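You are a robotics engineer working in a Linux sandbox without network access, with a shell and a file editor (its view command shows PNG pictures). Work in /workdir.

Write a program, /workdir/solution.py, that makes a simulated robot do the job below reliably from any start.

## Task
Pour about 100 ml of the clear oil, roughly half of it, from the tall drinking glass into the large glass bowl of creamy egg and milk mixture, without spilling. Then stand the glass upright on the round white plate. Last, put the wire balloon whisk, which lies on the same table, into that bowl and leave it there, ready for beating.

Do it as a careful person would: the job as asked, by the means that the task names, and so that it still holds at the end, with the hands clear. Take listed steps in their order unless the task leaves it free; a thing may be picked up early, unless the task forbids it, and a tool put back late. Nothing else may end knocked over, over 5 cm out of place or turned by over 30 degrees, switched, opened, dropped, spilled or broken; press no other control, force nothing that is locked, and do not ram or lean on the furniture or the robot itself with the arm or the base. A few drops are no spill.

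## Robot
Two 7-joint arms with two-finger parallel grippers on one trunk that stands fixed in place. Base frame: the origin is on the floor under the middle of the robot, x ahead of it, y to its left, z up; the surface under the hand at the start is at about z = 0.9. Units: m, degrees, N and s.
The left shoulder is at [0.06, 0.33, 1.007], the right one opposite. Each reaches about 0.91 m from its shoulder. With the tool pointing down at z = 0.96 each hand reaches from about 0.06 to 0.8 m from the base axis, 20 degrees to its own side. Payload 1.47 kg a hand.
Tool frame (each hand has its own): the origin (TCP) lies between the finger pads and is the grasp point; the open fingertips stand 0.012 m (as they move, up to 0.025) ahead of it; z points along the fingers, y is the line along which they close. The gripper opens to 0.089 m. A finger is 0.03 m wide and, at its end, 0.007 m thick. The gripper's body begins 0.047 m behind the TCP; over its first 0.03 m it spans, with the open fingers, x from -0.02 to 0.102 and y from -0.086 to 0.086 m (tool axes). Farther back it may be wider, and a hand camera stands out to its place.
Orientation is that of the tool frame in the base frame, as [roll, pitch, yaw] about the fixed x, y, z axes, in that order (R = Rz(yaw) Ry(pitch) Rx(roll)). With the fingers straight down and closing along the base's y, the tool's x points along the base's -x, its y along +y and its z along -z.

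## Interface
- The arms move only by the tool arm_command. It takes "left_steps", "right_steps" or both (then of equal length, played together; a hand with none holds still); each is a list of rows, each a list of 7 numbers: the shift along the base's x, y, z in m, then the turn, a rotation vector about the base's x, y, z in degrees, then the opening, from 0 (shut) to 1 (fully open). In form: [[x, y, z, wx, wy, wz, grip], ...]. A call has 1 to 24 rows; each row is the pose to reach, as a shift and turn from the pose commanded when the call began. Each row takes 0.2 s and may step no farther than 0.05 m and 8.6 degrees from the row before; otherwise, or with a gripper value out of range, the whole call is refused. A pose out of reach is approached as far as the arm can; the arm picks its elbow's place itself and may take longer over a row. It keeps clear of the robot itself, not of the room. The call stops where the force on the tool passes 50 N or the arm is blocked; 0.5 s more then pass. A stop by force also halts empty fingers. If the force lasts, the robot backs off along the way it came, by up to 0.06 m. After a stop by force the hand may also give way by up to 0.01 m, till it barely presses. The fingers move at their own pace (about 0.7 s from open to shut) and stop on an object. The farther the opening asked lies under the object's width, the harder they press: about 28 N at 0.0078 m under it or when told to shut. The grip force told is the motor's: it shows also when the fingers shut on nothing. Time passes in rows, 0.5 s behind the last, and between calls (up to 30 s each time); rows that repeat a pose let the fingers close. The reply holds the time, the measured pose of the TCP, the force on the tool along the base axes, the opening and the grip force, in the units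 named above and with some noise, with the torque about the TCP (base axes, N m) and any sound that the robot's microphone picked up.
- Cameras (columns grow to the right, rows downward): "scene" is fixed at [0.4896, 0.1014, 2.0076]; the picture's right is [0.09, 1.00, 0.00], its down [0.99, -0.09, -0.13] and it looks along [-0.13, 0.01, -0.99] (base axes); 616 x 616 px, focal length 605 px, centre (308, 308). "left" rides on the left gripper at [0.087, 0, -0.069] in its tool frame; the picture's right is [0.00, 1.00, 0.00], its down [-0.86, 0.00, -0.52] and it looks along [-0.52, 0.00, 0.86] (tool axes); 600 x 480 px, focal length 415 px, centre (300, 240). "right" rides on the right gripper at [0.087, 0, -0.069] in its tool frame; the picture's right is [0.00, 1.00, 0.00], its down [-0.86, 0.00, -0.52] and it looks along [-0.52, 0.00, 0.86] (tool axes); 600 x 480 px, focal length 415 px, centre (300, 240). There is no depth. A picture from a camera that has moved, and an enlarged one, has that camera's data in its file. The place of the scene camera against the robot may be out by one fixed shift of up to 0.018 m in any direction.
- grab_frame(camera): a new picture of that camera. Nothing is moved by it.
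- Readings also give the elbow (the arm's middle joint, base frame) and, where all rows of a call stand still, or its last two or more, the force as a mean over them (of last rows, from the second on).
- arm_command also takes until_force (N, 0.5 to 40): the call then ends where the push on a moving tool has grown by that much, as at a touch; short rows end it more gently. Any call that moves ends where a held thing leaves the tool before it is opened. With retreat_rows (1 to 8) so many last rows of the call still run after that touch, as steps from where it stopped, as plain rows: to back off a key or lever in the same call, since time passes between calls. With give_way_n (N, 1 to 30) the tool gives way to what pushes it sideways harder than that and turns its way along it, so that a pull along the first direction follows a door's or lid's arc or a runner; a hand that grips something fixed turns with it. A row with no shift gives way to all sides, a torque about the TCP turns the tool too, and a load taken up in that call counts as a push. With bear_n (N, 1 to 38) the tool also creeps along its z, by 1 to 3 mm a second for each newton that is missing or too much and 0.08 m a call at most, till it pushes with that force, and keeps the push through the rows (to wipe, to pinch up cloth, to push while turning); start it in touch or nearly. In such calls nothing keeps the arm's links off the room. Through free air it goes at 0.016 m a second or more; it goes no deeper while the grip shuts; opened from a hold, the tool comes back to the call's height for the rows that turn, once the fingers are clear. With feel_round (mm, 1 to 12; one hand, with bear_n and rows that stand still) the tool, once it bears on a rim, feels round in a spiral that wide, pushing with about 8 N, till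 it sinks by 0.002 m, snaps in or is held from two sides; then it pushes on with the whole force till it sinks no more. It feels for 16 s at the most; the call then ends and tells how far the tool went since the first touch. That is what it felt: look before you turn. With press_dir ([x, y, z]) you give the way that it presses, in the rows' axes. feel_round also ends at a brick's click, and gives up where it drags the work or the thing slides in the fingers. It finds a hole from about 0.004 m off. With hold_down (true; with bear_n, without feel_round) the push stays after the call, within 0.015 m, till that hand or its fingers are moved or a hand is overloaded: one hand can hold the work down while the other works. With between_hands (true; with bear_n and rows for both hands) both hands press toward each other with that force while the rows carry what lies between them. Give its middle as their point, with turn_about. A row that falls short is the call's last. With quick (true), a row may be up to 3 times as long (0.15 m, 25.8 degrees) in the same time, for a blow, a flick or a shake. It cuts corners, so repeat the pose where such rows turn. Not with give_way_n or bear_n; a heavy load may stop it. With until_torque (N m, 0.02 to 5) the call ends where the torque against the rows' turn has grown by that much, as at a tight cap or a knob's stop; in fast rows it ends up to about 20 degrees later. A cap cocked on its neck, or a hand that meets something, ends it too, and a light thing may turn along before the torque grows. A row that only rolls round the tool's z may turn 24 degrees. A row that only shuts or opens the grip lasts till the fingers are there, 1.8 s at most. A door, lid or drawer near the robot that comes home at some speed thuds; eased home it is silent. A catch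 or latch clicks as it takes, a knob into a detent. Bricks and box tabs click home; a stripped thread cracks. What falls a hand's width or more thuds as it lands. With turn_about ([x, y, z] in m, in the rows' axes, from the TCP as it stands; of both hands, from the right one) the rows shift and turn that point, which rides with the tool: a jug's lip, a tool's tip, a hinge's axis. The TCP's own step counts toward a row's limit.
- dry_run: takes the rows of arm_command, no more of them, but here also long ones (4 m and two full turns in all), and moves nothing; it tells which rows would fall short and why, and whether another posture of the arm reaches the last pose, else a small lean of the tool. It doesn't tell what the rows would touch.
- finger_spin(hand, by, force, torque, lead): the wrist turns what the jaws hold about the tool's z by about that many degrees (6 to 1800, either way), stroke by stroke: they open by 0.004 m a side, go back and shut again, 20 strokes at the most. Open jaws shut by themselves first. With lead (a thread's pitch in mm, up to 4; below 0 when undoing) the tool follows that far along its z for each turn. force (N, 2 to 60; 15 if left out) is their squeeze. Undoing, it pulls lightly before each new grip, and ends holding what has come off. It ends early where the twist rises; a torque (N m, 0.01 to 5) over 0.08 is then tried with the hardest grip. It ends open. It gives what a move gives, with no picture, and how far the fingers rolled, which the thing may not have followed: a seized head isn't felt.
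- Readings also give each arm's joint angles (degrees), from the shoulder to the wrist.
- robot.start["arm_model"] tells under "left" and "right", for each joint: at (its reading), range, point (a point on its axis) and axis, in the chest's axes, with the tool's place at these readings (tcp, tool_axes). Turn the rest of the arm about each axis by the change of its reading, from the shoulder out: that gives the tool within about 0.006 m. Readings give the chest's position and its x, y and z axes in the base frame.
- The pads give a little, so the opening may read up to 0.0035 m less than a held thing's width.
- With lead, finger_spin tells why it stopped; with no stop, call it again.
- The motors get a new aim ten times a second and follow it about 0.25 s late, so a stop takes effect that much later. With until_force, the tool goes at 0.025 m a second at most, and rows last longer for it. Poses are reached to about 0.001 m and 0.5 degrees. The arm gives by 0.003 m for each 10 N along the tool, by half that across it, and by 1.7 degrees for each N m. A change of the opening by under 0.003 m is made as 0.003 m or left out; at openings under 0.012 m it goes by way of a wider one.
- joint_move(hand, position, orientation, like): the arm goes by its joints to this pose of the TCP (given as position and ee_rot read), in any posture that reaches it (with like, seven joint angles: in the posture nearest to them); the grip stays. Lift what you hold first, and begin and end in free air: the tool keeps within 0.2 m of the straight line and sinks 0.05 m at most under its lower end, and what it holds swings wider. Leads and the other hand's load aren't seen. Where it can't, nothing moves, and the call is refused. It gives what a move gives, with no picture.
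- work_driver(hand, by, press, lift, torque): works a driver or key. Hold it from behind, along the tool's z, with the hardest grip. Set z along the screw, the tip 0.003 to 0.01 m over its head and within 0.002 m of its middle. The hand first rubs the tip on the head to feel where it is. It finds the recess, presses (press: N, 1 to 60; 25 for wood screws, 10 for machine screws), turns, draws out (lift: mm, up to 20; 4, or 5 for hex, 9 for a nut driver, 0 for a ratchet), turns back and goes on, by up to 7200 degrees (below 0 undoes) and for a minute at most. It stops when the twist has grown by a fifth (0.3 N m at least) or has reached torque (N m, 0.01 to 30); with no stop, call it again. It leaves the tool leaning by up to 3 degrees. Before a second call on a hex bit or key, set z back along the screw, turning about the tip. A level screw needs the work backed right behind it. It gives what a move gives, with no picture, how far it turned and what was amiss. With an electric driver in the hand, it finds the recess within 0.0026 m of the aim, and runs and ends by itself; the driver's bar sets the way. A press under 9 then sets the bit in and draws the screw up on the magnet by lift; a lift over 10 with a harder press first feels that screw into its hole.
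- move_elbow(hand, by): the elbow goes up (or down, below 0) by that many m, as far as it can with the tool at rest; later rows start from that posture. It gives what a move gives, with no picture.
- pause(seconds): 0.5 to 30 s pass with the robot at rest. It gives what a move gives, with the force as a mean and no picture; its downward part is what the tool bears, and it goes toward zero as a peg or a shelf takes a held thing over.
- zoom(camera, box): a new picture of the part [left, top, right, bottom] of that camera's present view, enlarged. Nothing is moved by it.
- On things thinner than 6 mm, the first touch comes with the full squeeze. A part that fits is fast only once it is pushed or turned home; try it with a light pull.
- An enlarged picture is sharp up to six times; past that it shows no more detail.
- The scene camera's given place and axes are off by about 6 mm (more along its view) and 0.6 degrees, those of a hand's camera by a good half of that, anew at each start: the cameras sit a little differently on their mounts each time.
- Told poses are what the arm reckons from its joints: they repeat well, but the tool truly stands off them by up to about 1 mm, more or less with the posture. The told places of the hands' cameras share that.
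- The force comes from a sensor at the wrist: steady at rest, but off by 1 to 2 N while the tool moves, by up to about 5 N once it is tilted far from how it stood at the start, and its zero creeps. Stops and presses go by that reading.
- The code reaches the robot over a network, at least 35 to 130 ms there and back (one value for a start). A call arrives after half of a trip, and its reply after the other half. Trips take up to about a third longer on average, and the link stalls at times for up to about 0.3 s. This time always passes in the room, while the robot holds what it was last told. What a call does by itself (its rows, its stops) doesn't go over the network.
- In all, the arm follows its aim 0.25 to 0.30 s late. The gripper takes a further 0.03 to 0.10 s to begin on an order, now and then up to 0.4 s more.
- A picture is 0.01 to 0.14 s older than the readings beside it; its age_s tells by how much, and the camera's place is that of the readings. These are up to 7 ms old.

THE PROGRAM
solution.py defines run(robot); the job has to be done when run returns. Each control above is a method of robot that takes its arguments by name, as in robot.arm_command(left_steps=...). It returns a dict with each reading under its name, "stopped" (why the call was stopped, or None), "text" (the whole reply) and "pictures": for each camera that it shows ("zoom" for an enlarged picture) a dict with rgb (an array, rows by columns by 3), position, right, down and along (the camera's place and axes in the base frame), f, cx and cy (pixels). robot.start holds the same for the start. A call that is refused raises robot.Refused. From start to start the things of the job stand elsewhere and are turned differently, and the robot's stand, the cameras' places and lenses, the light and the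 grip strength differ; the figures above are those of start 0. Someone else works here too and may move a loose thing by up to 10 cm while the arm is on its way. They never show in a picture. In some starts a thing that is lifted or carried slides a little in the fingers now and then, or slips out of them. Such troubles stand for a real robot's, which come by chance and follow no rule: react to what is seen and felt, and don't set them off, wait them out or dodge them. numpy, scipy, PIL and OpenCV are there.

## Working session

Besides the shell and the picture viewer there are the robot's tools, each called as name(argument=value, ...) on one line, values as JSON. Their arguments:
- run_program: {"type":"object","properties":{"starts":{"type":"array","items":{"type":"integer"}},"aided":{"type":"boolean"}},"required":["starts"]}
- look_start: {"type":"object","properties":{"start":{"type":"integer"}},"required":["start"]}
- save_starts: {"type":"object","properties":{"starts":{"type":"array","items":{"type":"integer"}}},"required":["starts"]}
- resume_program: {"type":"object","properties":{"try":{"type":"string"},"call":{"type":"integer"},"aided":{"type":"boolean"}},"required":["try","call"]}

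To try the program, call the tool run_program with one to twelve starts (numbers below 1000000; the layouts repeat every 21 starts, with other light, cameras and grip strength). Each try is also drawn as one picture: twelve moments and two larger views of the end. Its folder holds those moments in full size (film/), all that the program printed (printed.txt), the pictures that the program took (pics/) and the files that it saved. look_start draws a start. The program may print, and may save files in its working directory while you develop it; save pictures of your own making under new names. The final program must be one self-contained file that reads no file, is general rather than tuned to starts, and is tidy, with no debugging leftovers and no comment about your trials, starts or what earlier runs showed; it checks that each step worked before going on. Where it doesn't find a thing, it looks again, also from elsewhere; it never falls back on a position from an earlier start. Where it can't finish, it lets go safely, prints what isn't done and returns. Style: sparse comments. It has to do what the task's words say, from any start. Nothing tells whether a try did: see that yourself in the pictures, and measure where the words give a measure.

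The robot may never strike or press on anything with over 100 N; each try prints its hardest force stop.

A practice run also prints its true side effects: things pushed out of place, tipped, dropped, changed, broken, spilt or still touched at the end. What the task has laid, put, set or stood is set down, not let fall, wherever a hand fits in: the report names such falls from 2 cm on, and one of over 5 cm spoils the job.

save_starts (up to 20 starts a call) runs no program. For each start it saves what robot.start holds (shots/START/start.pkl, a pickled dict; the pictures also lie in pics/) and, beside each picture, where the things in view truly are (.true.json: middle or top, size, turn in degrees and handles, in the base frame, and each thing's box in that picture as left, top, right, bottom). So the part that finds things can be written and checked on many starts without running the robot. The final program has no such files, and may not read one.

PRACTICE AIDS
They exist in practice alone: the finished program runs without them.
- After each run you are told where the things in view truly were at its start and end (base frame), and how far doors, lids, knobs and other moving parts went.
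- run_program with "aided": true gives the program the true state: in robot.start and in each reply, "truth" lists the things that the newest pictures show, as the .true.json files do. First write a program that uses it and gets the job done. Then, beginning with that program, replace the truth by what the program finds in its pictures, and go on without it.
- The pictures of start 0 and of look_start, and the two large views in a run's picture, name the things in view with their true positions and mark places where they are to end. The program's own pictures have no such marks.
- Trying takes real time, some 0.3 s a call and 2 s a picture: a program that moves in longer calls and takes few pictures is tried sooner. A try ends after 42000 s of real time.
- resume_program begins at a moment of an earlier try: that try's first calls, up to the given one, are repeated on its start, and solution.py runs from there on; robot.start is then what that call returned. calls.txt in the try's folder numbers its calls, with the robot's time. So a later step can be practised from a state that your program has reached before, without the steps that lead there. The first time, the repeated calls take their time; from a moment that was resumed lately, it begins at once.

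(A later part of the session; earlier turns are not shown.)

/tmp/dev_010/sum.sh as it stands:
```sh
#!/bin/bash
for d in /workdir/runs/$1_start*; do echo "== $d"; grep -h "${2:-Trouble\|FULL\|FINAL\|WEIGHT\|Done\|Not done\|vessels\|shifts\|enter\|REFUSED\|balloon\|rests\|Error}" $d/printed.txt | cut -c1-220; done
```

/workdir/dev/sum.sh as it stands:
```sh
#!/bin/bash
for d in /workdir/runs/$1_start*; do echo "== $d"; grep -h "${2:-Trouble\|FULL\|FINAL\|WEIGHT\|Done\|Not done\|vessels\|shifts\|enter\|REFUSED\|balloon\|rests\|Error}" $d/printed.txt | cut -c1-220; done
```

run_program(starts=[1,8,9,10,11,12], aided=true)

```text
start 1: the program ran to its end; ended at 221 s after 132 calls; force stops 0; side effects: none; picture: runs/011_start1/film.png
truly, at the start (base frame, m): drinking glass middle [0.65, -0.17, 0.954], turned -90.0 degrees; large glass mixing bowl middle [0.7, 0.05, 0.952], turned -90.0 degrees; side plate middle [0.53, -0.31, 0.91], turned -90.0 degrees; balloon whisk middle [0.551, 0.33, 0.922], turned 0.0 degrees
truly, at the end (base frame, m): drinking glass middle [0.527, -0.309, 0.96], turned -154.0 degrees; large glass mixing bowl middle [0.7, 0.05, 0.952], turned -90.0 degrees; side plate middle [0.53, -0.31, 0.91], turned -90.0 degrees; balloon whisk middle [0.671, 0.075, 0.991], turned -32.0 degrees
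 handle [0.5547 0.3243 0.9211] -0.7243452050823047 0.69
  [193.9] at left [0.4494 0.3264 0.9323] [6.5, -30.5, -7.8, 163.5, -9.7, 16.7, 6.6] miss [-0.0003  0.0007  0.0003] [ 0.1753  0.198  -0.024 ]
  [193.9] handle [0.5546 0.3248 0.9214] -0.3807895666491542 0.69
  [197.1] grip whisk 0.0208
  [199.3]       TRUE whisk [0.553 0.324 1.07 ] {'yaw': -1.0, 'tilt': 5}
  [199.3] at left [0.4484 0.3257 1.0813] [8.3, -41.2, -6.3, 144.7, -6.6, 46.3, 4.9] miss [-0.001  -0.0007 -0.001 ] [-0.  -0.   0.1]
  [199.3] spot bowl 0.86 [0.705 0.057] -0.3807895666491542 0.14
  [199.3] held whisk [ 0.0853 -0.0007  0.0605] [ 0.9162 -0.0027  0.4006] 0.82 0.0208
  [199.3] best 1.3977567864668674 -30
  [203.0]       TRUE whisk [0.655 0.085 1.104] {'yaw': -30.0, 'tilt': 30}
  [203.0] at left [0.5843 0.1269 1.1721] [20.3, 28.3, 1.7, 43.9, -0.8, 108.1, -8.7] miss [0.0001 0.0006 0.0004] [0.1113 0.1457 0.0617]
  [203.0] spot bowl 0.75 [0.705 0.057] -0.3807895666491542 0.14
  [203.0] held whisk [0.0813 0.0003 0.0716] [ 0.8557 -0.0016  0.5175] 0.73 0.0208
  [205.6]       TRUE whisk [0.659 0.084 1.053] {'yaw': -30.0, 'tilt': 23}
  [205.6] at left [0.5811 0.1295 1.1109] [19.0, 11.1, 1.9, 81.4, 0.6, 80.6, -9.4] miss [ 0.0005  0.0001 -0.0007] [-0.341  -0.1119 -0.0094]
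  [205.6] held whisk [0.0824 0.0003 0.0674] [ 0.8703 -0.0002  0.4926] 0.73 0.0208
  [207.7]       TRUE whisk [0.658 0.083 1.014] {'yaw': -30.0, 'tilt': 25}
  [207.7] at left [0.5811 0.1282 1.0736] [19.0, 11.3, 2.0, 87.0, 0.5, 76.0, -9.2] miss [-0.0004 -0.0005  0.0007] [0.1413 0.2518 0.0922]
  [211.1]       TRUE whisk [0.663 0.08  1.004] {'yaw': -30.0, 'tilt': 11}
  [211.1] lower stopped in row 14 (left hand): the force on the tool changed by as much as was asked; the commanded pose now lies on the row's line, as far along as the tool got [0.5812 0.1285 1.044 ] [-0.2, 0.4, -0.8]
  [211.1] held whisk [ 0.0853 -0.0006  0.0727] [ 0.8654 -0.0057  0.5011] 0.75 0.0208
  [211.1] balloon [ 0.0353 -0.0194  0.0389] -24.37489862998068
  [213.1]       TRUE whisk [0.671 0.075 0.991] {'yaw': -32.0, 'tilt': 20}
  [215.0] at left [0.5731 0.1333 1.1333] [18.6, 11.4, 2.3, 76.9, 0.5, 86.0, -9.2] miss [-0.0003  0.0003 -0.0005] [0. 0. 0.]
  [215.0] rests [0.6637 0.0801 0.9733] 0.66
  [216.5] park left [(np.float64(0.74), array([0])), (np.float64(0.84), array([2])), (np.float64(1.24), array([1]))]
  [219.5] parked left [0.2999 0.3303 1.2798] [9.4, -82.6, -11.3, 144.8, 7.3, 54.8, -19.4]
  [221.3] balloon [ 0.0388 -0.0262  0.0394] -19.84624229677851
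Done.

start 8: the program ran to its end; ended at 191 s after 117 calls; force stops 0; side effects: none; picture: runs/011_start8/film.png
truly, at the start (base frame, m): drinking glass middle [0.55, -0.02, 0.954], turned -90.0 degrees; large glass mixing bowl middle [0.6, 0.2, 0.952], turned -90.0 degrees; side plate middle [0.43, -0.16, 0.91], turned -90.0 degrees; balloon whisk middle [0.451, 0.48, 0.922], turned 0.0 degrees
truly, at the end (base frame, m): drinking glass middle [0.427, -0.159, 0.96], turned -139.0 degrees; large glass mixing bowl middle [0.6, 0.2, 0.952], turned -90.0 degrees; side plate middle [0.43, -0.16, 0.91], turned -90.0 degrees; balloon whisk middle [0.57, 0.223, 0.991], turned -31.0 degrees
1] handle [0.4524 0.4796 0.9215] -0.051862136921015115 0.55
  [164.6] at left [0.3472 0.4794 0.9315] [-15.8, -39.2, -16.0, 160.1, -4.1, 44.5, -26.9] miss [-0.0002 -0.0003 -0.0005] [-0.2896  0.2001 -0.13  ]
  [164.6] handle [0.4504 0.4794 0.9222] -0.1425081003675641 0.58
  [167.0] grip whisk 0.0206
  [169.2]       TRUE whisk [0.451 0.479 1.071] {'yaw': 0.0, 'tilt': 5}
  [169.2] at left [0.3472 0.4791 1.0809] [-14.7, -43.0, -12.4, 137.7, -2.5, 70.7, -24.3] miss [ 0.     -0.0003 -0.0006] [-0.  -0.1 -0. ]
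  [169.2] spot bowl 0.88 [0.6015 0.1995] -0.1425081003675641 0.14
  [169.2] held whisk [0.1    0.0004 0.0403] [0.9775 0.004  0.2108] 0.71 0.0206
  [169.2] best 0.8461893688876625 -30
  [173.1]       TRUE whisk [0.553 0.228 1.115] {'yaw': -30.0, 'tilt': 22}
  [173.1] at left [0.4771 0.2719 1.1709] [1.6, 3.1, 9.3, 77.9, -4.5, 110.3, -20.0] miss [0.0003 0.0005 0.0003] [ 0.1647 -0.1757 -0.0309]
  [173.1] spot bowl 0.59 [0.603 0.201] -0.1425081003675641 0.14
  [173.1] held whisk [0.0998 0.0014 0.0409] [0.9773 0.0055 0.2117] 0.65 0.0206
  [175.4]       TRUE whisk [0.555 0.231 1.053] {'yaw': -30.0, 'tilt': 24}
  [175.4] at left [0.4786 0.274  1.1114] [1.2, -0.6, 8.9, 92.4, -4.0, 99.1, -19.9] miss [-0.0003  0.0004  0.0004] [0.0759 0.1606 0.0021]
  [175.4] held whisk [0.0986 0.0013 0.044 ] [0.9685 0.006  0.2489] 0.68 0.0206
  [177.4]       TRUE whisk [0.556 0.229 1.017] {'yaw': -30.0, 'tilt': 23}
  [177.4] at left [0.4782 0.2731 1.0728] [1.0, -3.2, 8.5, 101.7, -3.0, 90.7, -20.1] miss [-0.0002 -0.0006 -0.0007] [-0.0734 -0.3191  0.0046]
  [180.6]       TRUE whisk [0.557 0.229 0.992] {'yaw': -30.0, 'tilt': 22}
  [180.6] lower stopped in row 13 (left hand): the force on the tool changed by as much as was asked; the commanded pose now lies on the row's line, as far along as the tool got [0.4792 0.2732 1.047 ] [0.9, -0.4, -0.2]
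  [180.6] held whisk [0.0991 0.0012 0.0438] [0.9678 0.0049 0.2516] 0.67 0.0206
  [180.6] balloon [ 0.033  -0.019   0.0457] -24.3711631240968
  [182.7]       TRUE whisk [0.57  0.223 0.991] {'yaw': -31.0, 'tilt': 21}
  [184.5] at left [0.4922 0.2655 1.1358] [1.7, 2.0, 9.0, 85.4, -3.6, 101.8, -19.4] miss [-0.0003  0.      0.0001] [0. 0. 0.]
  [184.5] rests [0.5612 0.2285 0.976 ] 0.68
  [185.8] park left [(np.float64(0.67), array([0])), (np.float64(0.78), array([2])), (np.float64(1.1), array([1]))]
  [188.8] parked left [0.3005 0.3298 1.2789] [-1.6, -80.4, -9.2, 144.4, 19.7, 57.2, -30.2]
  [190.7] balloon [ 0.0391 -0.0192  0.0404] -20.881321519984
Done.

start 9: the program ran to its end; ended at 246 s after 148 calls; force stops 0; side effects: none; picture: runs/011_start9/film.png
truly, at the start (base frame, m): drinking glass middle [0.55, -0.07, 0.954], turned -90.0 degrees; large glass mixing bowl middle [0.6, 0.15, 0.952], turned -90.0 degrees; side plate middle [0.43, -0.21, 0.91], turned -90.0 degrees; balloon whisk middle [0.451, 0.43, 0.922], turned 0.0 degrees
truly, at the end (base frame, m): drinking glass middle [0.429, -0.208, 0.96], turned -139.0 degrees; large glass mixing bowl middle [0.6, 0.15, 0.952], turned -90.0 degrees; side plate middle [0.43, -0.21, 0.91], turned -90.0 degrees; balloon whisk middle [0.564, 0.156, 0.991], turned -15.0 degrees
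  0.4356 0.9319] [20.1, -59.6, -41.7, 162.2, -41.0, 58.9, 14.9] miss [-0.0003  0.0003 -0.0001] [-0.2014  0.082  -0.1994]
  [218.7] handle [0.4447 0.444  0.9222] 4.63325059310657 0.68
  [221.1]       TRUE whisk [0.444 0.445 0.922] {'yaw': 5.0, 'tilt': 36}
  [221.1] grip whisk 0.0213
  [223.3]       TRUE whisk [0.444 0.444 1.072] {'yaw': 5.0, 'tilt': 36}
  [223.3] at left [0.3388 0.4353 1.0821] [25.6, -58.7, -28.5, 139.4, -27.7, 80.8, 12.8] miss [-0.0002 -0.0003  0.0002] [ 0.0092 -0.0996  0.1   ]
  [223.3] spot bowl 0.85 [0.597  0.1485] 4.63325059310657 0.14
  [223.3] held whisk [0.0997 0.0004 0.0372] [0.9855 0.0043 0.1697] 0.78 0.0213
  [223.3] best 0.9466338499285751 -15
  [227.1]       TRUE whisk [0.545 0.163 1.111] {'yaw': -15.0, 'tilt': 42}
  [227.1] at left [0.4601 0.186  1.1718] [42.5, 7.9, -26.6, 72.3, 3.9, 114.6, 2.2] miss [0.0001 0.0009 0.0006] [ 0.0145  0.233  -0.147 ]
  [227.1] spot bowl 0.37 [0.5955 0.1455] 4.63325059310657 0.14
  [227.1] held whisk [0.1016 0.0006 0.0408] [0.9781 0.0031 0.2083] 0.72 0.0207
  [229.7]       TRUE whisk [0.541 0.16  1.053] {'yaw': -15.0, 'tilt': 42}
  [229.7] at left [0.4549 0.183  1.1108] [44.2, 0.3, -24.5, 91.3, 1.2, 100.4, 5.1] miss [-0.0003 -0.0004 -0.0009] [ 0.188  -0.0751 -0.1735]
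  [229.7] held whisk [0.0993 0.0004 0.0403] [0.9767 0.0029 0.2147] 0.63 0.0207
  [231.7]       TRUE whisk [0.544 0.159 1.016] {'yaw': -15.0, 'tilt': 41}
  [231.7] at left [0.4572 0.1829 1.0724] [44.0, -0.7, -24.0, 98.7, 0.6, 93.7, 4.9] miss [ 0.0003  0.0002 -0.0007] [-0.0271 -0.0922  0.2577]
  [234.6]       TRUE whisk [0.544 0.158 0.994] {'yaw': -15.0, 'tilt': 41}
  [234.6] lower stopped in row 11 (left hand): the force on the tool changed by as much as was asked; the commanded pose now lies on the row's line, as far along as the tool got [0.4573 0.1824 1.0507] [0.2, 0.0, -0.5]
  [234.6] held whisk [ 0.0983 -0.0007  0.0508] [ 0.9583 -0.0054  0.2858] 0.65 0.0207
  [234.6] balloon [ 0.0302 -0.0071  0.0336] -28.30868371534734
  [237.1]       TRUE whisk [0.564 0.156 0.991] {'yaw': -15.0, 'tilt': 33}
  [239.1] at left [0.475  0.1779 1.138 ] [41.4, 6.2, -23.8, 80.2, 3.0, 105.8, 2.9] miss [-0.0001  0.0003 -0.0008] [0. 0. 0.]
  [239.1] rests [0.5464 0.1627 0.9685] 0.69
  [240.3] park left [(np.float64(0.8), array([0])), (np.float64(0.86), array([2])), (np.float64(1.24), array([1]))]
  [243.6] parked left [0.3002 0.3301 1.2801] [34.6, -88.0, -14.2, 143.9, -22.0, 58.1, 4.9]
  [245.6] balloon [ 0.0422 -0.006   0.0351] -19.562400833102693
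Done.

start 10: the program ran to its end; ended at 189 s after 118 calls; force stops 0; side effects: none; picture: runs/011_start10/film.png
truly, at the start (base frame, m): drinking glass middle [0.5, -0.07, 0.954], turned -90.0 degrees; large glass mixing bowl middle [0.55, 0.15, 0.952], turned -90.0 degrees; side plate middle [0.38, -0.21, 0.91], turned -90.0 degrees; balloon whisk middle [0.401, 0.43, 0.922], turned 0.0 degrees
truly, at the end (base frame, m): drinking glass middle [0.383, -0.206, 0.96], turned -152.0 degrees; large glass mixing bowl middle [0.55, 0.15, 0.952], turned -90.0 degrees; side plate middle [0.38, -0.21, 0.91], turned -90.0 degrees; balloon whisk middle [0.515, 0.159, 0.991], turned -17.0 degrees
26984 0.63
  [163.7] at left [0.2972 0.429  0.9328] [21.8, -77.9, -43.4, 166.0, -45.7, 73.7, 12.8] miss [ 0.0003 -0.0004  0.0008] [-0.1931 -0.1002  0.0875]
  [163.7] handle [0.4015 0.4293 0.9234] -0.033339499886092264 0.58
  [166.0] grip whisk 0.0207
  [168.2]       TRUE whisk [0.401 0.429 1.071] {'yaw': 0.0, 'tilt': 5}
  [168.2] at left [0.2969 0.4288 1.0823] [30.1, -70.2, -27.5, 141.9, -30.2, 89.9, 12.5] miss [-0.0003 -0.0002 -0.0005] [-0.0967 -0.0999  0.0744]
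  [168.2] spot bowl 0.88 [0.5505 0.15  ] -0.033339499886092264 0.14
  [168.2] held whisk [0.0984 0.     0.0372] [ 0.9858 -0.002   0.1677] 0.74 0.0207
  [168.2] best 0.8970283065038548 -15
  [172.1]       TRUE whisk [0.498 0.165 1.111] {'yaw': -15.0, 'tilt': 24}
  [172.1] at left [0.4148 0.1871 1.1713] [50.6, -2.4, -28.7, 83.6, 0.7, 112.7, 7.5] miss [-0.0001  0.0005  0.0002] [-0.0283  0.16   -0.3937]
  [172.1] spot bowl 0.83 [0.5505 0.15  ] -0.033339499886092264 0.14
  [172.1] held whisk [0.0982 0.0005 0.0372] [0.9855 0.0001 0.1699] 0.68 0.0207
  [174.6]       TRUE whisk [0.497 0.165 1.051] {'yaw': -15.0, 'tilt': 24}
  [174.6] at left [0.4148 0.1869 1.1113] [50.2, -6.2, -27.2, 97.4, -0.7, 102.2, 8.3] miss [-0.0002  0.0001  0.0004] [-0.0167 -0.0819  0.2071]
  [174.6] held whisk [0.0987 0.0005 0.0389] [0.9823 0.0011 0.1871] 0.69 0.0207
  [176.6]       TRUE whisk [0.498 0.165 1.015] {'yaw': -15.0, 'tilt': 23}
  [176.6] at left [0.4145 0.1869 1.0735] [49.8, -8.2, -26.4, 105.7, -1.6, 94.9, 9.1] miss [ 0.0006 -0.0001 -0.0006] [ 0.0137 -0.0877  0.0501]
  [179.4]       TRUE whisk [0.498 0.165 0.992] {'yaw': -15.0, 'tilt': 23}
  [179.4] lower stopped in row 11 (left hand): the force on the tool changed by as much as was asked; the commanded pose now lies on the row's line, as far along as the tool got [0.4143 0.187  1.0503] [-0.3, 0.0, 0.1]
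  [179.4] held whisk [0.0991 0.0009 0.0382] [0.9826 0.0018 0.1857] 0.66 0.0207
  [179.4] balloon [ 0.0364 -0.0104  0.0496] -23.999140936097728
  [181.6]       TRUE whisk [0.515 0.159 0.991] {'yaw': -17.0, 'tilt': 19}
  [183.3] at left [0.4342 0.1813 1.1383] [47.8, -1.3, -26.5, 88.3, 0.9, 106.0, 6.5] miss [-0.0001 -0.0003  0.0004] [ 0.0259  0.0966 -0.    ]
  [183.3] rests [0.5049 0.1628 0.9761] 0.63
  [184.6] park left [(np.float64(0.78), array([0])), (np.float64(0.84), array([2])), (np.float64(1.21), array([1]))]
  [187.6] parked left [0.3006 0.3306 1.28  ] [39.3, -89.3, -14.5, 143.6, -26.8, 59.8, 8.3]
  [189.4] balloon [ 0.0438 -0.0153  0.0414] -20.316676789983088
Done.

start 11: the program ran to its end; ended at 184 s after 118 calls; force stops 0; side effects: none; picture: runs/011_start11/film.png
truly, at the start (base frame, m): drinking glass middle [0.7, -0.07, 0.954], turned -90.0 degrees; large glass mixing bowl middle [0.75, 0.15, 0.952], turned -90.0 degrees; side plate middle [0.58, -0.21, 0.91], turned -90.0 degrees; balloon whisk middle [0.601, 0.43, 0.922], turned 0.0 degrees
truly, at the end (base frame, m): drinking glass middle [0.587, -0.208, 0.96], turned -135.0 degrees; large glass mixing bowl middle [0.75, 0.15, 0.952], turned -90.0 degrees; side plate middle [0.58, -0.21, 0.91], turned -90.0 degrees; balloon whisk middle [0.712, 0.155, 0.99], turned -16.0 degrees
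2  0.4301 0.921 ] 0.10006368600929003 0.74
  [158.6] at left [0.4971 0.4295 0.9314] [22.7, -21.0, -42.8, 157.7, -19.2, 2.1, -3.5] miss [ 0.0001 -0.0004 -0.0006] [-0.2364 -0.0006 -0.2846]
  [158.6] handle [0.6022 0.4304 0.922 ] 0.11380611065950653 0.61
  [160.9] grip whisk 0.0208
  [163.1]       TRUE whisk [0.601 0.429 1.072] {'yaw': 0.0, 'tilt': 5}
  [163.1] at left [0.497  0.4289 1.0819] [19.6, -37.0, -31.2, 142.1, -20.0, 33.7, 0.8] miss [-0.0001 -0.0006  0.0005] [-0.0788 -0.0002  0.0384]
  [163.1] spot bowl 0.85 [0.7511 0.1453] 0.11380611065950653 0.14
  [163.1] held whisk [0.076  0.0004 0.0713] [0.8335 0.0078 0.5524] 0.69 0.0208
  [163.1] best 1.0038400692664982 -15
  [166.9]       TRUE whisk [0.698 0.16  1.109] {'yaw': -15.0, 'tilt': 24}
  [166.9] at left [0.6149 0.182  1.1685] [31.4, 16.9, -22.1, 65.7, 6.8, 89.1, -3.4] miss [0.0002 0.0005 0.0001] [ 0.0478 -0.1505 -0.0106]
  [166.9] spot bowl 0.8 [0.7511 0.1453] 0.11380611065950653 0.14
  [166.9] held whisk [0.0762 0.0004 0.0708] [0.8342 0.005  0.5515] 0.71 0.0208
  [169.4]       TRUE whisk [0.697 0.159 1.048] {'yaw': -15.0, 'tilt': 24}
  [169.4] at left [0.614  0.1815 1.1072] [33.1, 12.5, -21.3, 81.9, 4.9, 77.0, -2.6] miss [-0.0008 -0.0002 -0.0008] [ 0.0006 -0.0737 -0.155 ]
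  [169.4] held whisk [0.075  0.0003 0.0761] [0.8066 0.0076 0.5911] 0.72 0.0208
  [171.4]       TRUE whisk [0.698 0.159 1.018] {'yaw': -15.0, 'tilt': 21}
  [171.4] at left [0.6119 0.1822 1.0727] [34.2, 8.6, -20.8, 93.3, 3.2, 66.2, -1.7] miss [-0.0002  0.0001  0.0006] [-0.0768  0.1922 -0.0601]
  [174.4]       TRUE whisk [0.701 0.159 0.998] {'yaw': -15.0, 'tilt': 17}
  [174.4] lower stopped in row 12 (left hand): the force on the tool changed by as much as was asked; the commanded pose now lies on the row's line, as far along as the tool got [0.6129 0.1822 1.0465] [0.0, 0.0, -0.5]
  [174.4] held whisk [ 0.0771 -0.0001  0.0755] [0.8205 0.0033 0.5717] 0.71 0.0208
  [174.4] balloon [ 0.0395 -0.0089  0.0504] -22.66875577709838
  [176.6]       TRUE whisk [0.712 0.155 0.99 ] {'yaw': -16.0, 'tilt': 20}
  [178.4] at left [0.594  0.1865 1.1346] [33.6, 6.0, -19.8, 86.2, 1.9, 75.8, -0.8] miss [-0.0004 -0.0001 -0.0003] [0. 0. 0.]
  [178.4] rests [0.7137 0.1551 0.9901] 0.73
  [179.8] park left [(np.float64(0.74), array([0])), (np.float64(0.88), array([2])), (np.float64(1.24), array([1]))]
  [182.6] parked left [0.3005 0.3298 1.2799] [25.8, -86.1, -13.8, 144.7, -12.1, 55.3, -3.9]
  [184.4] balloon [ 0.0537 -0.0162  0.0583] -18.51382249485693
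Done.

start 12: the program ran to its end; ended at 191 s after 117 calls; force stops 0; side effects: none; picture: runs/011_start12/film.png
truly, at the start (base frame, m): drinking glass middle [0.55, -0.22, 0.954], turned -90.0 degrees; large glass mixing bowl middle [0.6, 0.0, 0.952], turned -90.0 degrees; side plate middle [0.43, -0.36, 0.91], turned -90.0 degrees; balloon whisk middle [0.451, 0.28, 0.922], turned 0.0 degrees
truly, at the end (base frame, m): drinking glass middle [0.429, -0.36, 0.96], turned -60.0 degrees; large glass mixing bowl middle [0.6, 0.0, 0.952], turned -90.0 degrees; side plate middle [0.43, -0.36, 0.91], turned -90.0 degrees; balloon whisk middle [0.567, 0.018, 0.991], turned -32.0 degrees
1280972073172 0.66
  [164.3] at left [0.3475 0.2801 0.9315] [12.1, -48.1, -0.2, 165.8, -4.9, 47.9, 15.3] miss [-0.0001 -0.0002 -0.0005] [-0.3858 -0.1024 -0.1831]
  [164.3] handle [0.4505 0.2805 0.922 ] 0.13113719024773965 0.69
  [166.8] grip whisk 0.0206
  [169.1]       TRUE whisk [0.45  0.281 1.072] {'yaw': 0.0, 'tilt': 5}
  [169.1] at left [0.3469 0.2803 1.0817] [13.3, -49.7, -0.4, 141.8, -4.2, 73.5, 14.1] miss [-0.0006  0.0002  0.0002] [0.0966 0.0007 0.0257]
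  [169.1] spot bowl 0.87 [0.6 0. ] 0.13113719024773965 0.14
  [169.1] held whisk [ 0.0975 -0.      0.0343] [0.9901 0.004  0.1402] 0.8 0.0206
  [169.1] best 1.9181094402277519 -30
  [172.9]       TRUE whisk [0.552 0.027 1.107] {'yaw': -30.0, 'tilt': 26}
  [172.9] at left [0.4808 0.0682 1.169 ] [27.6, 33.9, 10.2, 33.2, -4.9, 129.4, 4.4] miss [ 0.0011 -0.0008 -0.0014] [-0.0908 -0.2492  0.2155]
  [172.9] spot bowl 0.8 [0.6 0. ] 0.13113719024773965 0.14
  [172.9] held whisk [ 0.0961 -0.0003  0.0374] [0.9851 0.0002 0.1719] 0.75 0.0206
  [175.3]       TRUE whisk [0.553 0.027 1.053] {'yaw': -30.0, 'tilt': 24}
  [175.3] at left [0.4791 0.0701 1.1111] [23.9, 18.6, 10.6, 67.7, -2.7, 107.8, 3.9] miss [-0.0009  0.0011  0.0008] [-0.1451  0.3157 -0.0167]
  [175.3] held whisk [ 0.0973 -0.0001  0.0339] [ 0.99   -0.0027  0.1407] 0.76 0.0206
  [177.4]       TRUE whisk [0.552 0.028 1.012] {'yaw': -30.0, 'tilt': 26}
  [177.4] at left [0.48   0.0697 1.0732] [23.4, 18.8, 10.6, 73.9, -2.3, 103.5, 3.7] miss [-0.0001  0.0003  0.0003] [ 0.0575  0.0952 -0.1525]
  [180.4]       TRUE whisk [0.553 0.027 0.989] {'yaw': -30.0, 'tilt': 25}
  [180.4] lower stopped in row 12 (left hand): the force on the tool changed by as much as was asked; the commanded pose now lies on the row's line, as far along as the tool got [0.4803 0.0691 1.0504] [0.4, 0.3, -0.2]
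  [180.4] held whisk [0.0972 0.     0.0349] [ 0.9892 -0.0016  0.1463] 0.74 0.0206
  [180.4] balloon [ 0.0321 -0.0185  0.0493] -24.2124823310389
  [182.5]       TRUE whisk [0.567 0.018 0.991] {'yaw': -32.0, 'tilt': 20}
  [184.3] at left [0.5016 0.0574 1.137 ] [27.0, 35.2, 10.3, 37.3, -4.8, 123.8, 4.1] miss [-0.      0.0005  0.0001] [ 0.1165 -0.1829  0.0454]
  [184.3] rests [0.5529 0.0283 0.9842] 0.67
  [185.6] park left []
  [188.8] jump left [-51.7, -74.1, -3.1, 139.2, 57.2, 87.3, -61.0] [-23. -77.  -6. 142.  39.  67. -46.]
  [188.8] parked left [0.2996 0.3303 1.2799] [-51.7, -74.1, -3.1, 139.2, 57.2, 87.3, -61.0]
  [190.7] balloon [ 0.0342 -0.0191  0.0503] -19.795146360856158
Done.
```

```bash
cd /workdir; dev/sum.sh 011 "Trouble\|FULL\|FINAL\|WEIGHT\|Done\|Not done\|vessels\|shifts\|enter\|REFUSED\|Error\|mount\|does not"
```

```text
== /workdir/runs/011_start1
  [11.0] mount left [-0.0005  0.0003 -0.0056 -0.0243] 1.0
  [11.0] mount right [ 0.0067  0.004  -0.0056  0.2834] 1.0
  [11.0] shifts [[0.0141, 0.0132], [0.0045, 0.006], [0.009, 0.0135], [0.015, 0.0135]]
  [11.0] vessels [[0.792, -0.41, 0.108, 1.0]]
  [37.0] enter glass right 3.4027513341775 -15
  [74.3] WEIGHT before -3.932 0.015
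  [120.4] WEIGHT after -3.017 0.012
  [130.0] FULL 214.4917531612831 POURED 105.52598483386531
  [146.2] stood [ 0.529  -0.3092  1.0143] [-0.0136  0.006   0.9999] 0.6833333333333333 FINAL 109.10442467631627
  [158.1] enter whisk left 2.6808781394549595 60
Trouble: stopped in row 6 (left hand): the held thing left the tool; the commanded pose is now the measured one.
  [184.2] enter whisk left 2.6317775042058824 60
Done.
== /workdir/runs/011_start10
  [10.9] mount left [0.0031 0.0035 0.     0.1353] 1.0
  [10.9] mount right [ 0.0016 -0.0024  0.0002 -0.1893] 0.9791666666666666
  [10.9] shifts [[-0.0173, -0.003], [-0.017, -0.008], [-0.0165, -0.0015], [-0.0195, -0.0075]]
  [10.9] vessels [[0.658, -0.285, 0.085, 1.0], [0.64, -0.315, 0.108, 1.0], [0.922, -0.28, 0.1, 1.0], [0.732, -0.408, 0.05, 1.0]]
  [37.4] enter glass right 3.884323812063664 0
  [72.0] WEIGHT before -3.547 0.053
  [117.0] WEIGHT after -2.698 0.052
  [126.0] FULL 212.44770187169513 POURED 103.48193354427734
  [141.5] stood [ 0.383 -0.209  1.014] [-0.0188  0.0174  0.9997] 0.8333333333333334 FINAL 108.84294064676048
  [155.7] enter whisk left 2.453416146928636 75
Done.
== /workdir/runs/011_start11
  [13.0] mount left [-0.0014  0.001   0.001  -0.0543] 1.0
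  [13.0] mount right [ 0.0002  0.0007 -0.0038 -0.0095] 1.0
  [13.0] shifts [[-0.0142, 0.0044], [-0.0195, 0.003], [-0.0135, 0.0045], [-0.018, -0.006], [-0.018, -0.0015]]
  [13.0] vessels [[0.857, -0.312, 0.105, 1.0], [0.85, -0.318, 0.108, 1.0]]
  [34.8] enter glass right 3.3433592820708213 -15
  [69.5] WEIGHT before -4.402 0.015
  [114.6] WEIGHT after -3.502 0.035
  [123.6] FULL 212.44770187169513 POURED 101.68604994993183
  [139.2] stood [ 0.5864 -0.2092  1.0141] [-0.0043  0.0094  0.9999] 0.725 FINAL 103.48193354427734
  [150.1] enter whisk left 2.6052233018280386 52
Done.
== /workdir/runs/011_start12
  [11.0] mount left [-0.0018 -0.0002  0.0044  0.1634] 1.0
  [11.0] mount right [ 0.0029 -0.0003  0.0019  0.4163] 1.0
  [11.0] shifts [[0.0056, 0.0008], [0.006, 0.003], [0.006, -0.003], [0.006, 0.0015]]
  [11.0] vessels [[0.678, -0.465, 0.103, 1.0], [0.688, -0.462, 0.108, 1.0], [0.98, -0.43, 0.108, 1.0]]
  [33.5] enter glass right 3.676145528465352 60
  [71.7] WEIGHT before -4.122 0.034
  [118.1] WEIGHT after -3.238 0.034
  [127.5] FULL 209.38419396077887 POURED 102.20986494363876
  [143.9] stood [ 0.4296 -0.3603  1.0138] [-0.0007  0.0093  1.    ] 0.8333333333333334 FINAL 102.20986494363876
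  [155.6] enter whisk left 2.8221250069922803 75
Done.
== /workdir/runs/011_start8
  [11.0] mount left [-0.0013 -0.0001  0.0044 -0.0209] 1.0
  [11.0] mount right [ 0.0002 -0.0009 -0.0033 -0.1211] 0.9895833333333334
  [11.0] shifts [[0.0118, 0.0049], [0.0114, -0.0038], [0.0075, 0.0], [0.015, -0.0015]]
  [11.0] vessels [[0.675, -0.265, 0.105, 1.0], [0.808, -0.335, 0.055, 1.0], [0.96, -0.235, 0.105, 1.0]]
  [36.6] enter glass right 3.479160760500538 -15
  [73.4] WEIGHT before -3.332 0.017
  [119.4] WEIGHT after -2.407 0.025
  [128.8] FULL 210.40839218819613 POURED 103.23406317105602
  [144.8] stood [ 0.4285 -0.1594  1.0131] [ 0.0049 -0.0071  1.    ] 0.7916666666666666 FINAL 105.0210637032293
  [155.8] enter whisk left 2.1286301171664386 75
Done.
== /workdir/runs/011_start9
  [10.9] mount left [-0.0009  0.0054 -0.0045  0.0382] 1.0
  [10.9] mount right [ 0.001  -0.001  -0.0045 -0.1612] 0.9791666666666666
  [10.9] shifts [[-0.0258, 0.0043], [-0.0244, -0.0038], [-0.027, 0.003], [-0.024, -0.003]]
  [10.9] vessels [[0.71, -0.31, 0.105, 1.0], [0.84, -0.38, 0.055, 1.0], [0.972, -0.285, 0.103, 1.0]]
  [36.0] enter glass right 3.531582325295343 -15
  [72.8] WEIGHT before -2.96 0.037
  [119.0] WEIGHT after -2.008 0.047
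  [128.0] FULL 212.44770187169513 POURED 105.27337285455502
  [147.9] stood [ 0.4283 -0.2121  1.0133] [-0.0063  0.0203  0.9998] 0.725 FINAL 108.84294064676048
  [162.9] enter whisk left 2.293653708031117 75
Trouble: stopped in row 5 (left hand): the held thing left the tool; the commanded pose is now the measured one.
  [186.3] enter whisk left 2.282935132960261 75
Trouble: stopped in row 6 (left hand): the held thing left the tool; the commanded pose is now the measured one.
  [210.2] enter whisk left 2.307779480317131 75
Done.
```

```bash
cd /workdir; sed -n '/enter whisk/,$p' runs/011_start9/printed.txt | cut -c1-190 | head -70; echo; sed -n '/grip glass/,/WEIGHT before/p' runs/011_start1/printed.txt | cut -c1-170 | grep -v " at right"
```

```text
  [162.9] enter whisk left 2.293653708031117 75
  [162.9] spot whisk 0.49 [0.4505 0.4286] 0.0 0.14
  [162.9] handle [0.45   0.4304 0.9216] 0.41407398811036616 0.68
  [166.9] at left [0.3441 0.4293 1.0617] [2.9, -50.9, -17.5, 143.9, -11.9, 70.8, -7.1] miss [-0.0009 -0.0003 -0.0003] [-0.1932 -0.0017 -0.2377]
  [166.9] handle [0.4517 0.4299 0.9227] 0.24992155821724374 0.67
  [168.9] at left [0.347  0.4296 0.9815] [1.4, -50.0, -20.7, 156.3, -14.4, 57.8, -7.9] miss [ 0.0003  0.0002 -0.0005] [-0.096  -0.2003  0.1242]
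  [168.9] handle [0.4513 0.4296 0.9216] -0.06403666294718273 0.69
  [171.6] at left [0.3463 0.4294 0.9323] [1.0, -48.0, -24.4, 163.3, -17.2, 48.3, -8.0] miss [-0.     -0.0003  0.0003] [ 0.3855  0.3008 -0.2595]
  [171.6] handle [0.451  0.4301 0.922 ] 0.1301266144890996 0.65
  [174.0] grip whisk 0.0207
Trouble: stopped in row 5 (left hand): the held thing left the tool; the commanded pose is now the measured one.
  [179.3] park left [(np.float64(0.51), array([0])), (np.float64(0.83), array([2])), (np.float64(0.94), array([1]))]
  [181.5] parked left [0.2997 0.3301 1.2797] [13.9, -83.6, -12.0, 144.9, 1.8, 54.6, -14.8]
  [181.5] spot whisk 0.46 [0.4476 0.4266] 0.0 0.14
  [181.5] spot bowl 0.85 [0.597 0.147] 0.0 0.14
  [186.3] jump left [6.7, -47.5, -17.6, 133.5, -9.2, 61.8, -6.7] [  8. -48. -18. 134. -10.  62.  -6.]
  [186.3] enter whisk left 2.282935132960261 75
  [186.3] spot whisk 0.5 [0.4486 0.4291] 1.5 0.14
  [186.3] handle [0.4483 0.4308 0.9216] 0.8503311855816751 0.71
  [190.2] at left [0.343  0.4283 1.0619] [2.6, -51.1, -17.2, 144.0, -11.6, 71.0, -7.2] miss [-0.0003 -0.0009 -0.0001] [-0.1932 -0.0024  0.1986]
  [190.2] handle [0.4494 0.4306 0.9211] 0.8022869651804481 0.69
  [192.3] at left [0.3444 0.4297 0.9817] [1.5, -51.0, -20.8, 156.8, -15.0, 58.1, -6.6] miss [-0.0001  0.0006 -0.0003] [-0.0017  0.1    -0.2977]
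  [192.3] handle [0.4498 0.4302 0.9215] 0.41196308730890313 0.69
  [194.9] at left [0.3446 0.4289 0.9319] [0.4, -48.1, -23.4, 163.5, -17.2, 48.5, -7.5] miss [-0.0002 -0.0005 -0.0001] [-0.0966 -0.0008 -0.1139]
  [194.9] handle [0.4497 0.4302 0.9219] 0.3481972448591497 0.67
  [197.6] grip whisk 0.0207
  [199.2]       TRUE whisk [0.444 0.441 0.923] {'yaw': 4.0, 'tilt': 29}
Trouble: stopped in row 6 (left hand): the held thing left the tool; the commanded pose is now the measured one.
  [203.0] park left [(np.float64(0.51), array([0])), (np.float64(0.83), array([2])), (np.float64(0.94), array([1]))]
  [205.3] parked left [0.3    0.3297 1.2799] [14.0, -83.3, -11.8, 144.7, 1.8, 54.7, -15.0]
  [205.3] spot whisk 0.51 [0.4416 0.4418] 5.0 0.14
  [205.3] spot bowl 0.85 [0.597 0.147] 5.0 0.14
  [210.2] jump left [29.0, -55.8, -28.5, 132.7, -30.8, 68.6, 13.9] [ 28. -55. -28. 133. -30.  68.  13.]
  [210.2] enter whisk left 2.307779480317131 75
  [210.2] spot whisk 0.49 [0.4431 0.4443] 5.0 0.14
  [210.2] handle [0.4435 0.4441 0.9218] 4.76333433186476 0.69
  [213.9] at left [0.3379 0.4358 1.0629] [25.1, -60.3, -30.1, 142.9, -28.8, 78.4, 12.5] miss [-0.001   0.0004  0.0009] [ 0.2633  0.3233 -0.0583]
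  [213.9] handle [0.4437 0.4451 0.9214] 5.321881950859327 0.69
  [216.1] at left [0.3397 0.4344 0.9821] [22.2, -60.8, -35.9, 155.2, -35.0, 67.4, 14.1] miss [ 0.0005 -0.0009  0.0001] [-0.1559 -0.416   0.0708]
  [216.1] handle [0.4439 0.4448 0.9208] 5.15257075688353 0.67
  [218.7] at left [0.339  0.4356 0.9319] [20.1, -59.6, -41.7, 162.2, -41.0, 58.9, 14.9] miss [-0.0003  0.0003 -0.0001] [-0.2014  0.082  -0.1994]
  [218.7] handle [0.4447 0.444  0.9222] 4.63325059310657 0.68
  [221.1]       TRUE whisk [0.444 0.445 0.922] {'yaw': 5.0, 'tilt': 36}
  [221.1] grip whisk 0.0213
  [223.3]       TRUE whisk [0.444 0.444 1.072] {'yaw': 5.0, 'tilt': 36}
  [223.3] at left [0.3388 0.4353 1.0821] [25.6, -58.7, -28.5, 139.4, -27.7, 80.8, 12.8] miss [-0.0002 -0.0003  0.0002] [ 0.0092 -0.0996  0.1   ]
  [223.3] spot bowl 0.85 [0.597  0.1485] 4.63325059310657 0.14
  [223.3] held whisk [0.0997 0.0004 0.0372] [0.9855 0.0043 0.1697] 0.78 0.0213
  [223.3] best 0.9466338499285751 -15
  [227.1]       TRUE whisk [0.545 0.163 1.111] {'yaw': -15.0, 'tilt': 42}
  [227.1] at left [0.4601 0.186  1.1718] [42.5, 7.9, -26.6, 72.3, 3.9, 114.6, 2.2] miss [0.0001 0.0009 0.0006] [ 0.0145  0.233  -0.147 ]
  [227.1] spot bowl 0.37 [0.5955 0.1455] 4.63325059310657 0.14
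  [227.1] held whisk [0.1016 0.0006 0.0408] [0.9781 0.0031 0.2083] 0.72 0.0207
  [229.7]       TRUE whisk [0.541 0.16  1.053] {'yaw': -15.0, 'tilt': 42}
  [229.7] at left [0.4549 0.183  1.1108] [44.2, 0.3, -24.5, 91.3, 1.2, 100.4, 5.1] miss [-0.0003 -0.0004 -0.0009] [ 0.188  -0.0751 -0.1735]
  [229.7] held whisk [0.0993 0.0004 0.0403] [0.9767 0.0029 0.2147] 0.63 0.0207
  [231.7]       TRUE whisk [0.544 0.159 1.016] {'yaw': -15.0, 'tilt': 41}
  [231.7] at left [0.4572 0.1829 1.0724] [44.0, -0.7, -24.0, 98.7, 0.6, 93.7, 4.9] miss [ 0.0003  0.0002 -0.0007] [-0.0271 -0.0922  0.2577]
  [234.6]       TRUE whisk [0.544 0.158 0.994] {'yaw': -15.0, 'tilt': 41}
  [234.6] lower stopped in row 11 (left hand): the force on the tool changed by as much as was asked; the commanded pose now lies on the row's line, as far along as the tool got [0.4573 0.18
  [234.6] held whisk [ 0.0983 -0.0007  0.0508] [ 0.9583 -0.0054  0.2858] 0.65 0.0207
  [234.6] balloon [ 0.0302 -0.0071  0.0336] -28.30868371534734
  [237.1]       TRUE whisk [0.564 0.156 0.991] {'yaw': -15.0, 'tilt': 33}
  [239.1] at left [0.475  0.1779 1.138 ] [41.4, 6.2, -23.8, 80.2, 3.0, 105.8, 2.9] miss [-0.0001  0.0003 -0.0008] [0. 0. 0.]
  [239.1] rests [0.5464 0.1627 0.9685] 0.69
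  [240.3] park left [(np.float64(0.8), array([0])), (np.float64(0.86), array([2])), (np.float64(1.24), array([1]))]
  [243.6] parked left [0.3002 0.3301 1.2801] [34.6, -88.0, -14.2, 143.9, -22.0, 58.1, 4.9]
  [245.6] balloon [ 0.0422 -0.006   0.0351] -19.562400833102693
Done.

  [46.3] grip glass 0.0756
  [47.8]       TRUE glass [ 0.651 -0.17   0.968] {'yaw': -90.0, 'tilt': 0}
  [47.8] held glass [ 0.0427 -0.0006 -0.0059] [ 0.9644  0.0094 -0.2641] 0.97 0.0756
  [50.1]       TRUE glass [ 0.65  -0.17   1.089] {'yaw': -93.0, 'tilt': 3}
  [51.6]       TRUE glass [ 0.65  -0.17   1.129] {'yaw': -93.0, 'tilt': 3}
  [53.2] held glass [ 0.0435 -0.0005 -0.0033] [ 0.9755  0.0104 -0.2197] 0.96 0.0747
  [53.2] oil_depth 0.0401 0.04 0.19
  [54.7]       TRUE glass [ 0.65  -0.17   1.109] {'yaw': -93.0, 'tilt': 1}
  [56.3] held glass [ 0.0435 -0.0005 -0.0034] [ 0.9757  0.0101 -0.2189] 0.94 0.0747
  [56.3] oil_depth 0.0392 0.04 0.2
  [58.2]       TRUE glass [ 0.649 -0.171  1.088] {'yaw': -93.0, 'tilt': 1}
  [59.9] held glass [ 0.0432 -0.0007 -0.0033] [ 0.9754  0.0103 -0.22  ] 0.95 0.0747
  [59.9] oil_depth 0.0393 0.04 0.19
  [59.9] spot bowl 0.86 [0.705 0.057] 1.5 0.14
  [59.9] held glass [ 0.0432 -0.0007 -0.0033] [ 0.9756  0.0105 -0.2193] 0.96 0.0747
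  [59.9] best 2.4201814035039657 (-15, -1)
  [64.1]       TRUE glass [0.693 0.018 1.088] {'yaw': -93.0, 'tilt': 1}
  [64.1] spot bowl 0.63 [0.7065 0.057 ] 1.5 0.14
  [64.1] held glass [ 0.0434 -0.0005 -0.0039] [ 0.9758  0.0095 -0.2187] 0.98 0.0747
  [74.3] WEIGHT before -3.932 0.015
```

View /workdir/runs/011_start9/film.png

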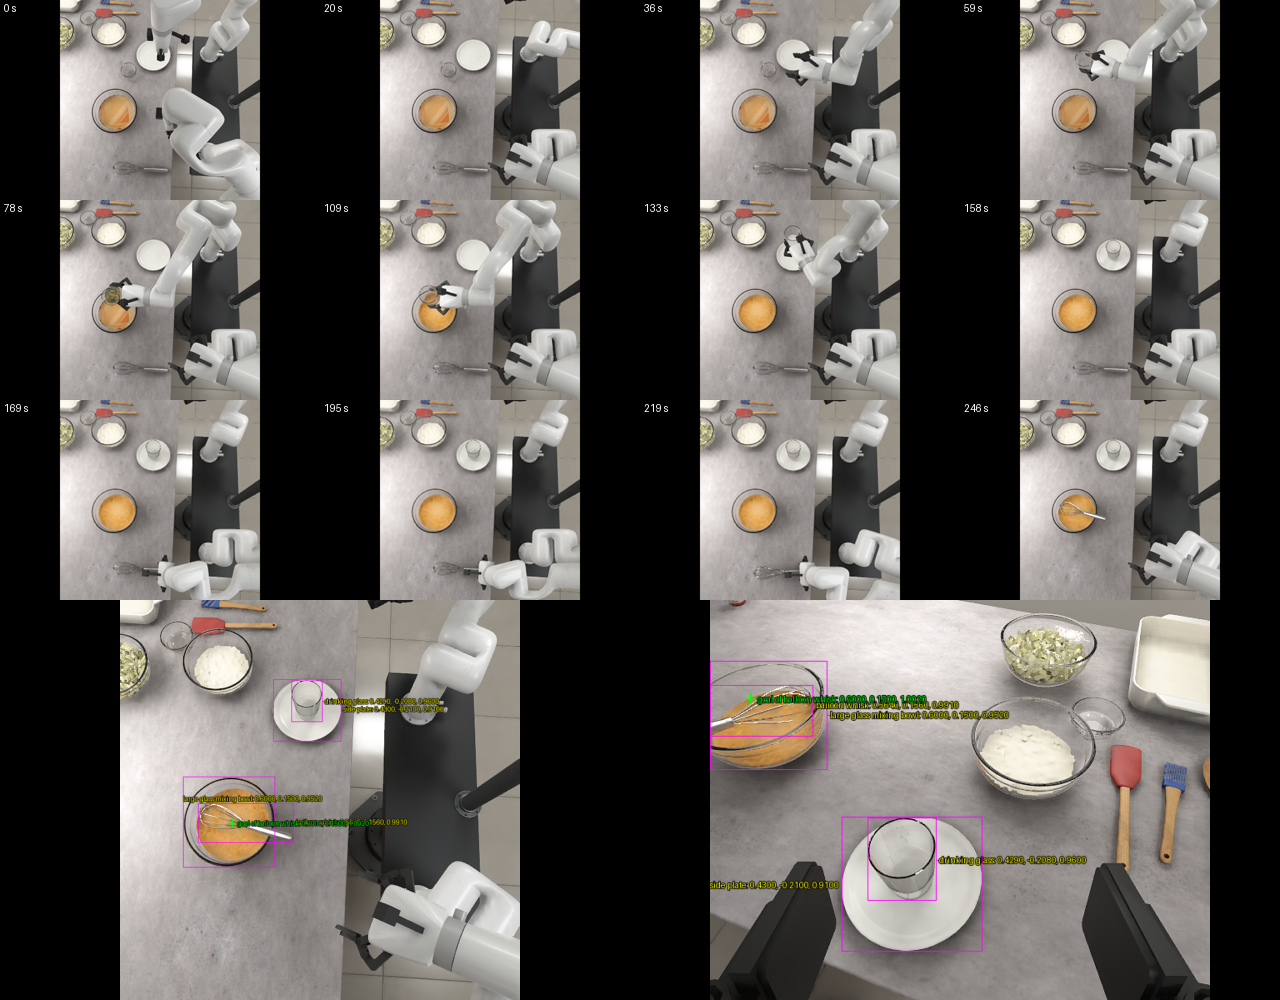

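```bash
cd /workdir; sed -n '95,135p' runs/011_start9/calls.txt | cut -c1-200; ls runs/011_start9/pics | grep png | tail -32 | tr '\n' ' '; sed -n '/enter whisk/,$p' runs/011_start1/printed.txt | cut -c1-190 | head -22
```

```text
95 166.9 s arm_command
96 167.0 s grab_frame
97 168.9 s arm_command
98 169.0 s grab_frame
99 171.6 s arm_command
100 171.7 s grab_frame
101 174.0 s arm_command
102 175.4 s arm_command
103 177.4 s arm_command
104 179.3 s arm_command
105 181.5 s arm_command
106 181.6 s grab_frame
107 183.6 s grab_frame
108 186.3 s joint_move
109 186.4 s grab_frame
110 190.2 s arm_command
111 190.3 s grab_frame
112 192.3 s arm_command
113 192.4 s grab_frame
114 194.9 s arm_command
115 195.0 s grab_frame
116 197.6 s arm_command
117 199.2 s arm_command
118 201.2 s arm_command
119 203.0 s arm_command
120 205.3 s arm_command
121 205.4 s grab_frame
122 207.3 s grab_frame
123 210.2 s joint_move
124 210.3 s grab_frame
125 213.9 s arm_command
126 214.0 s grab_frame
127 216.1 s arm_command
128 216.2 s grab_frame
129 218.7 s arm_command
130 218.8 s grab_frame
131 221.1 s arm_command
132 223.3 s arm_command
133 223.4 s grab_frame
134 223.5 s grab_frame
135 227.1 s arm_command
090_right.png 092_scene.png 093_right.png 097_right.png 100_right.png 105_scene.png 106_scene.png 107_scene.png 108_scene.png 110_left.png 112_left.png 115_left.png 117_left.png 124_scene.png 125_scene.png 127_left.png 129_left.png 131_left.png 134_left.png 141_scene.png 142_scene.png 144_left.png 146_left.png 148_left.png 151_left.png 154_scene.png 155_left.png 157_scene.png 158_left.png 160_left.png 163_left.png 166_left.png   [158.1] enter whisk left 2.6808781394549595 60
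  [158.1] spot whisk 0.5 [0.5512 0.3317] 0.0 0.14
  [158.1] handle [0.5518 0.3313 0.9217] -0.08229334548585399 0.67
  [162.5] at left [0.4466 0.3315 1.0622] [8.3, -41.5, -7.1, 147.8, -8.2, 43.5, 6.2] miss [-0.0002  0.      0.0002] [-0.0866  0.1    -0.2324]
  [162.5] handle [0.552  0.3301 0.9222] -0.24123770158005747 0.73
  [164.7] at left [0.4471 0.3306 0.9821] [7.3, -37.2, -8.1, 158.6, -9.5, 28.5, 6.3] miss [0.0001 0.0001 0.0001] [-0.     -0.      0.1588]
  [164.7] handle [0.5522 0.3304 0.9222] -0.053623376873450784 0.73
  [167.3] at left [0.447  0.3309 0.9314] [6.7, -30.9, -8.9, 163.8, -10.0, 17.2, 6.3] miss [-0.0002  0.0004 -0.0006] [ 0.3465 -0.1005  0.2461]
  [167.3] handle [0.5514 0.3307 0.9214] 0.03578765879365747 0.65
  [169.9] grip whisk 0.0208
  [171.6]       TRUE whisk [0.554 0.322 0.923] {'yaw': -1.0, 'tilt': 7}
Trouble: stopped in row 6 (left hand): the held thing left the tool; the commanded pose is now the measured one.
  [175.7] park left [(np.float64(0.52), array([0])), (np.float64(0.9), array([2])), (np.float64(1.02), array([1]))]
  [178.5] parked left [0.3008 0.3303 1.2806] [16.2, -83.7, -12.3, 144.6, -0.9, 54.5, -12.4]
  [178.5] spot whisk 0.39 [0.5627 0.338 ] 0.0 0.14
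  [178.5] spot bowl 0.86 [0.705 0.057] 0.0 0.14
  [184.2] jump left [10.4, -26.0, -9.1, 122.0, -5.8, 52.8, 3.3] [ 11. -26. -10. 122.  -6.  53.   4.]
  [184.2] enter whisk left 2.6317775042058824 60
  [184.2] spot whisk 0.49 [0.5553 0.3255] -1.5 0.14
  [184.2] handle [0.5551 0.3241 0.9218] -1.2581891625493706 0.71
  [188.9] at left [0.4516 0.3258 1.0633] [9.0, -40.2, -7.2, 146.8, -7.4, 43.4, 5.0] miss [ 0.0015 -0.0006  0.0013] [-0.0022 -0.1     0.0418]
  [188.9] handle [0.5546 0.3243 0.9213] -0.6497081607443084 0.74
```

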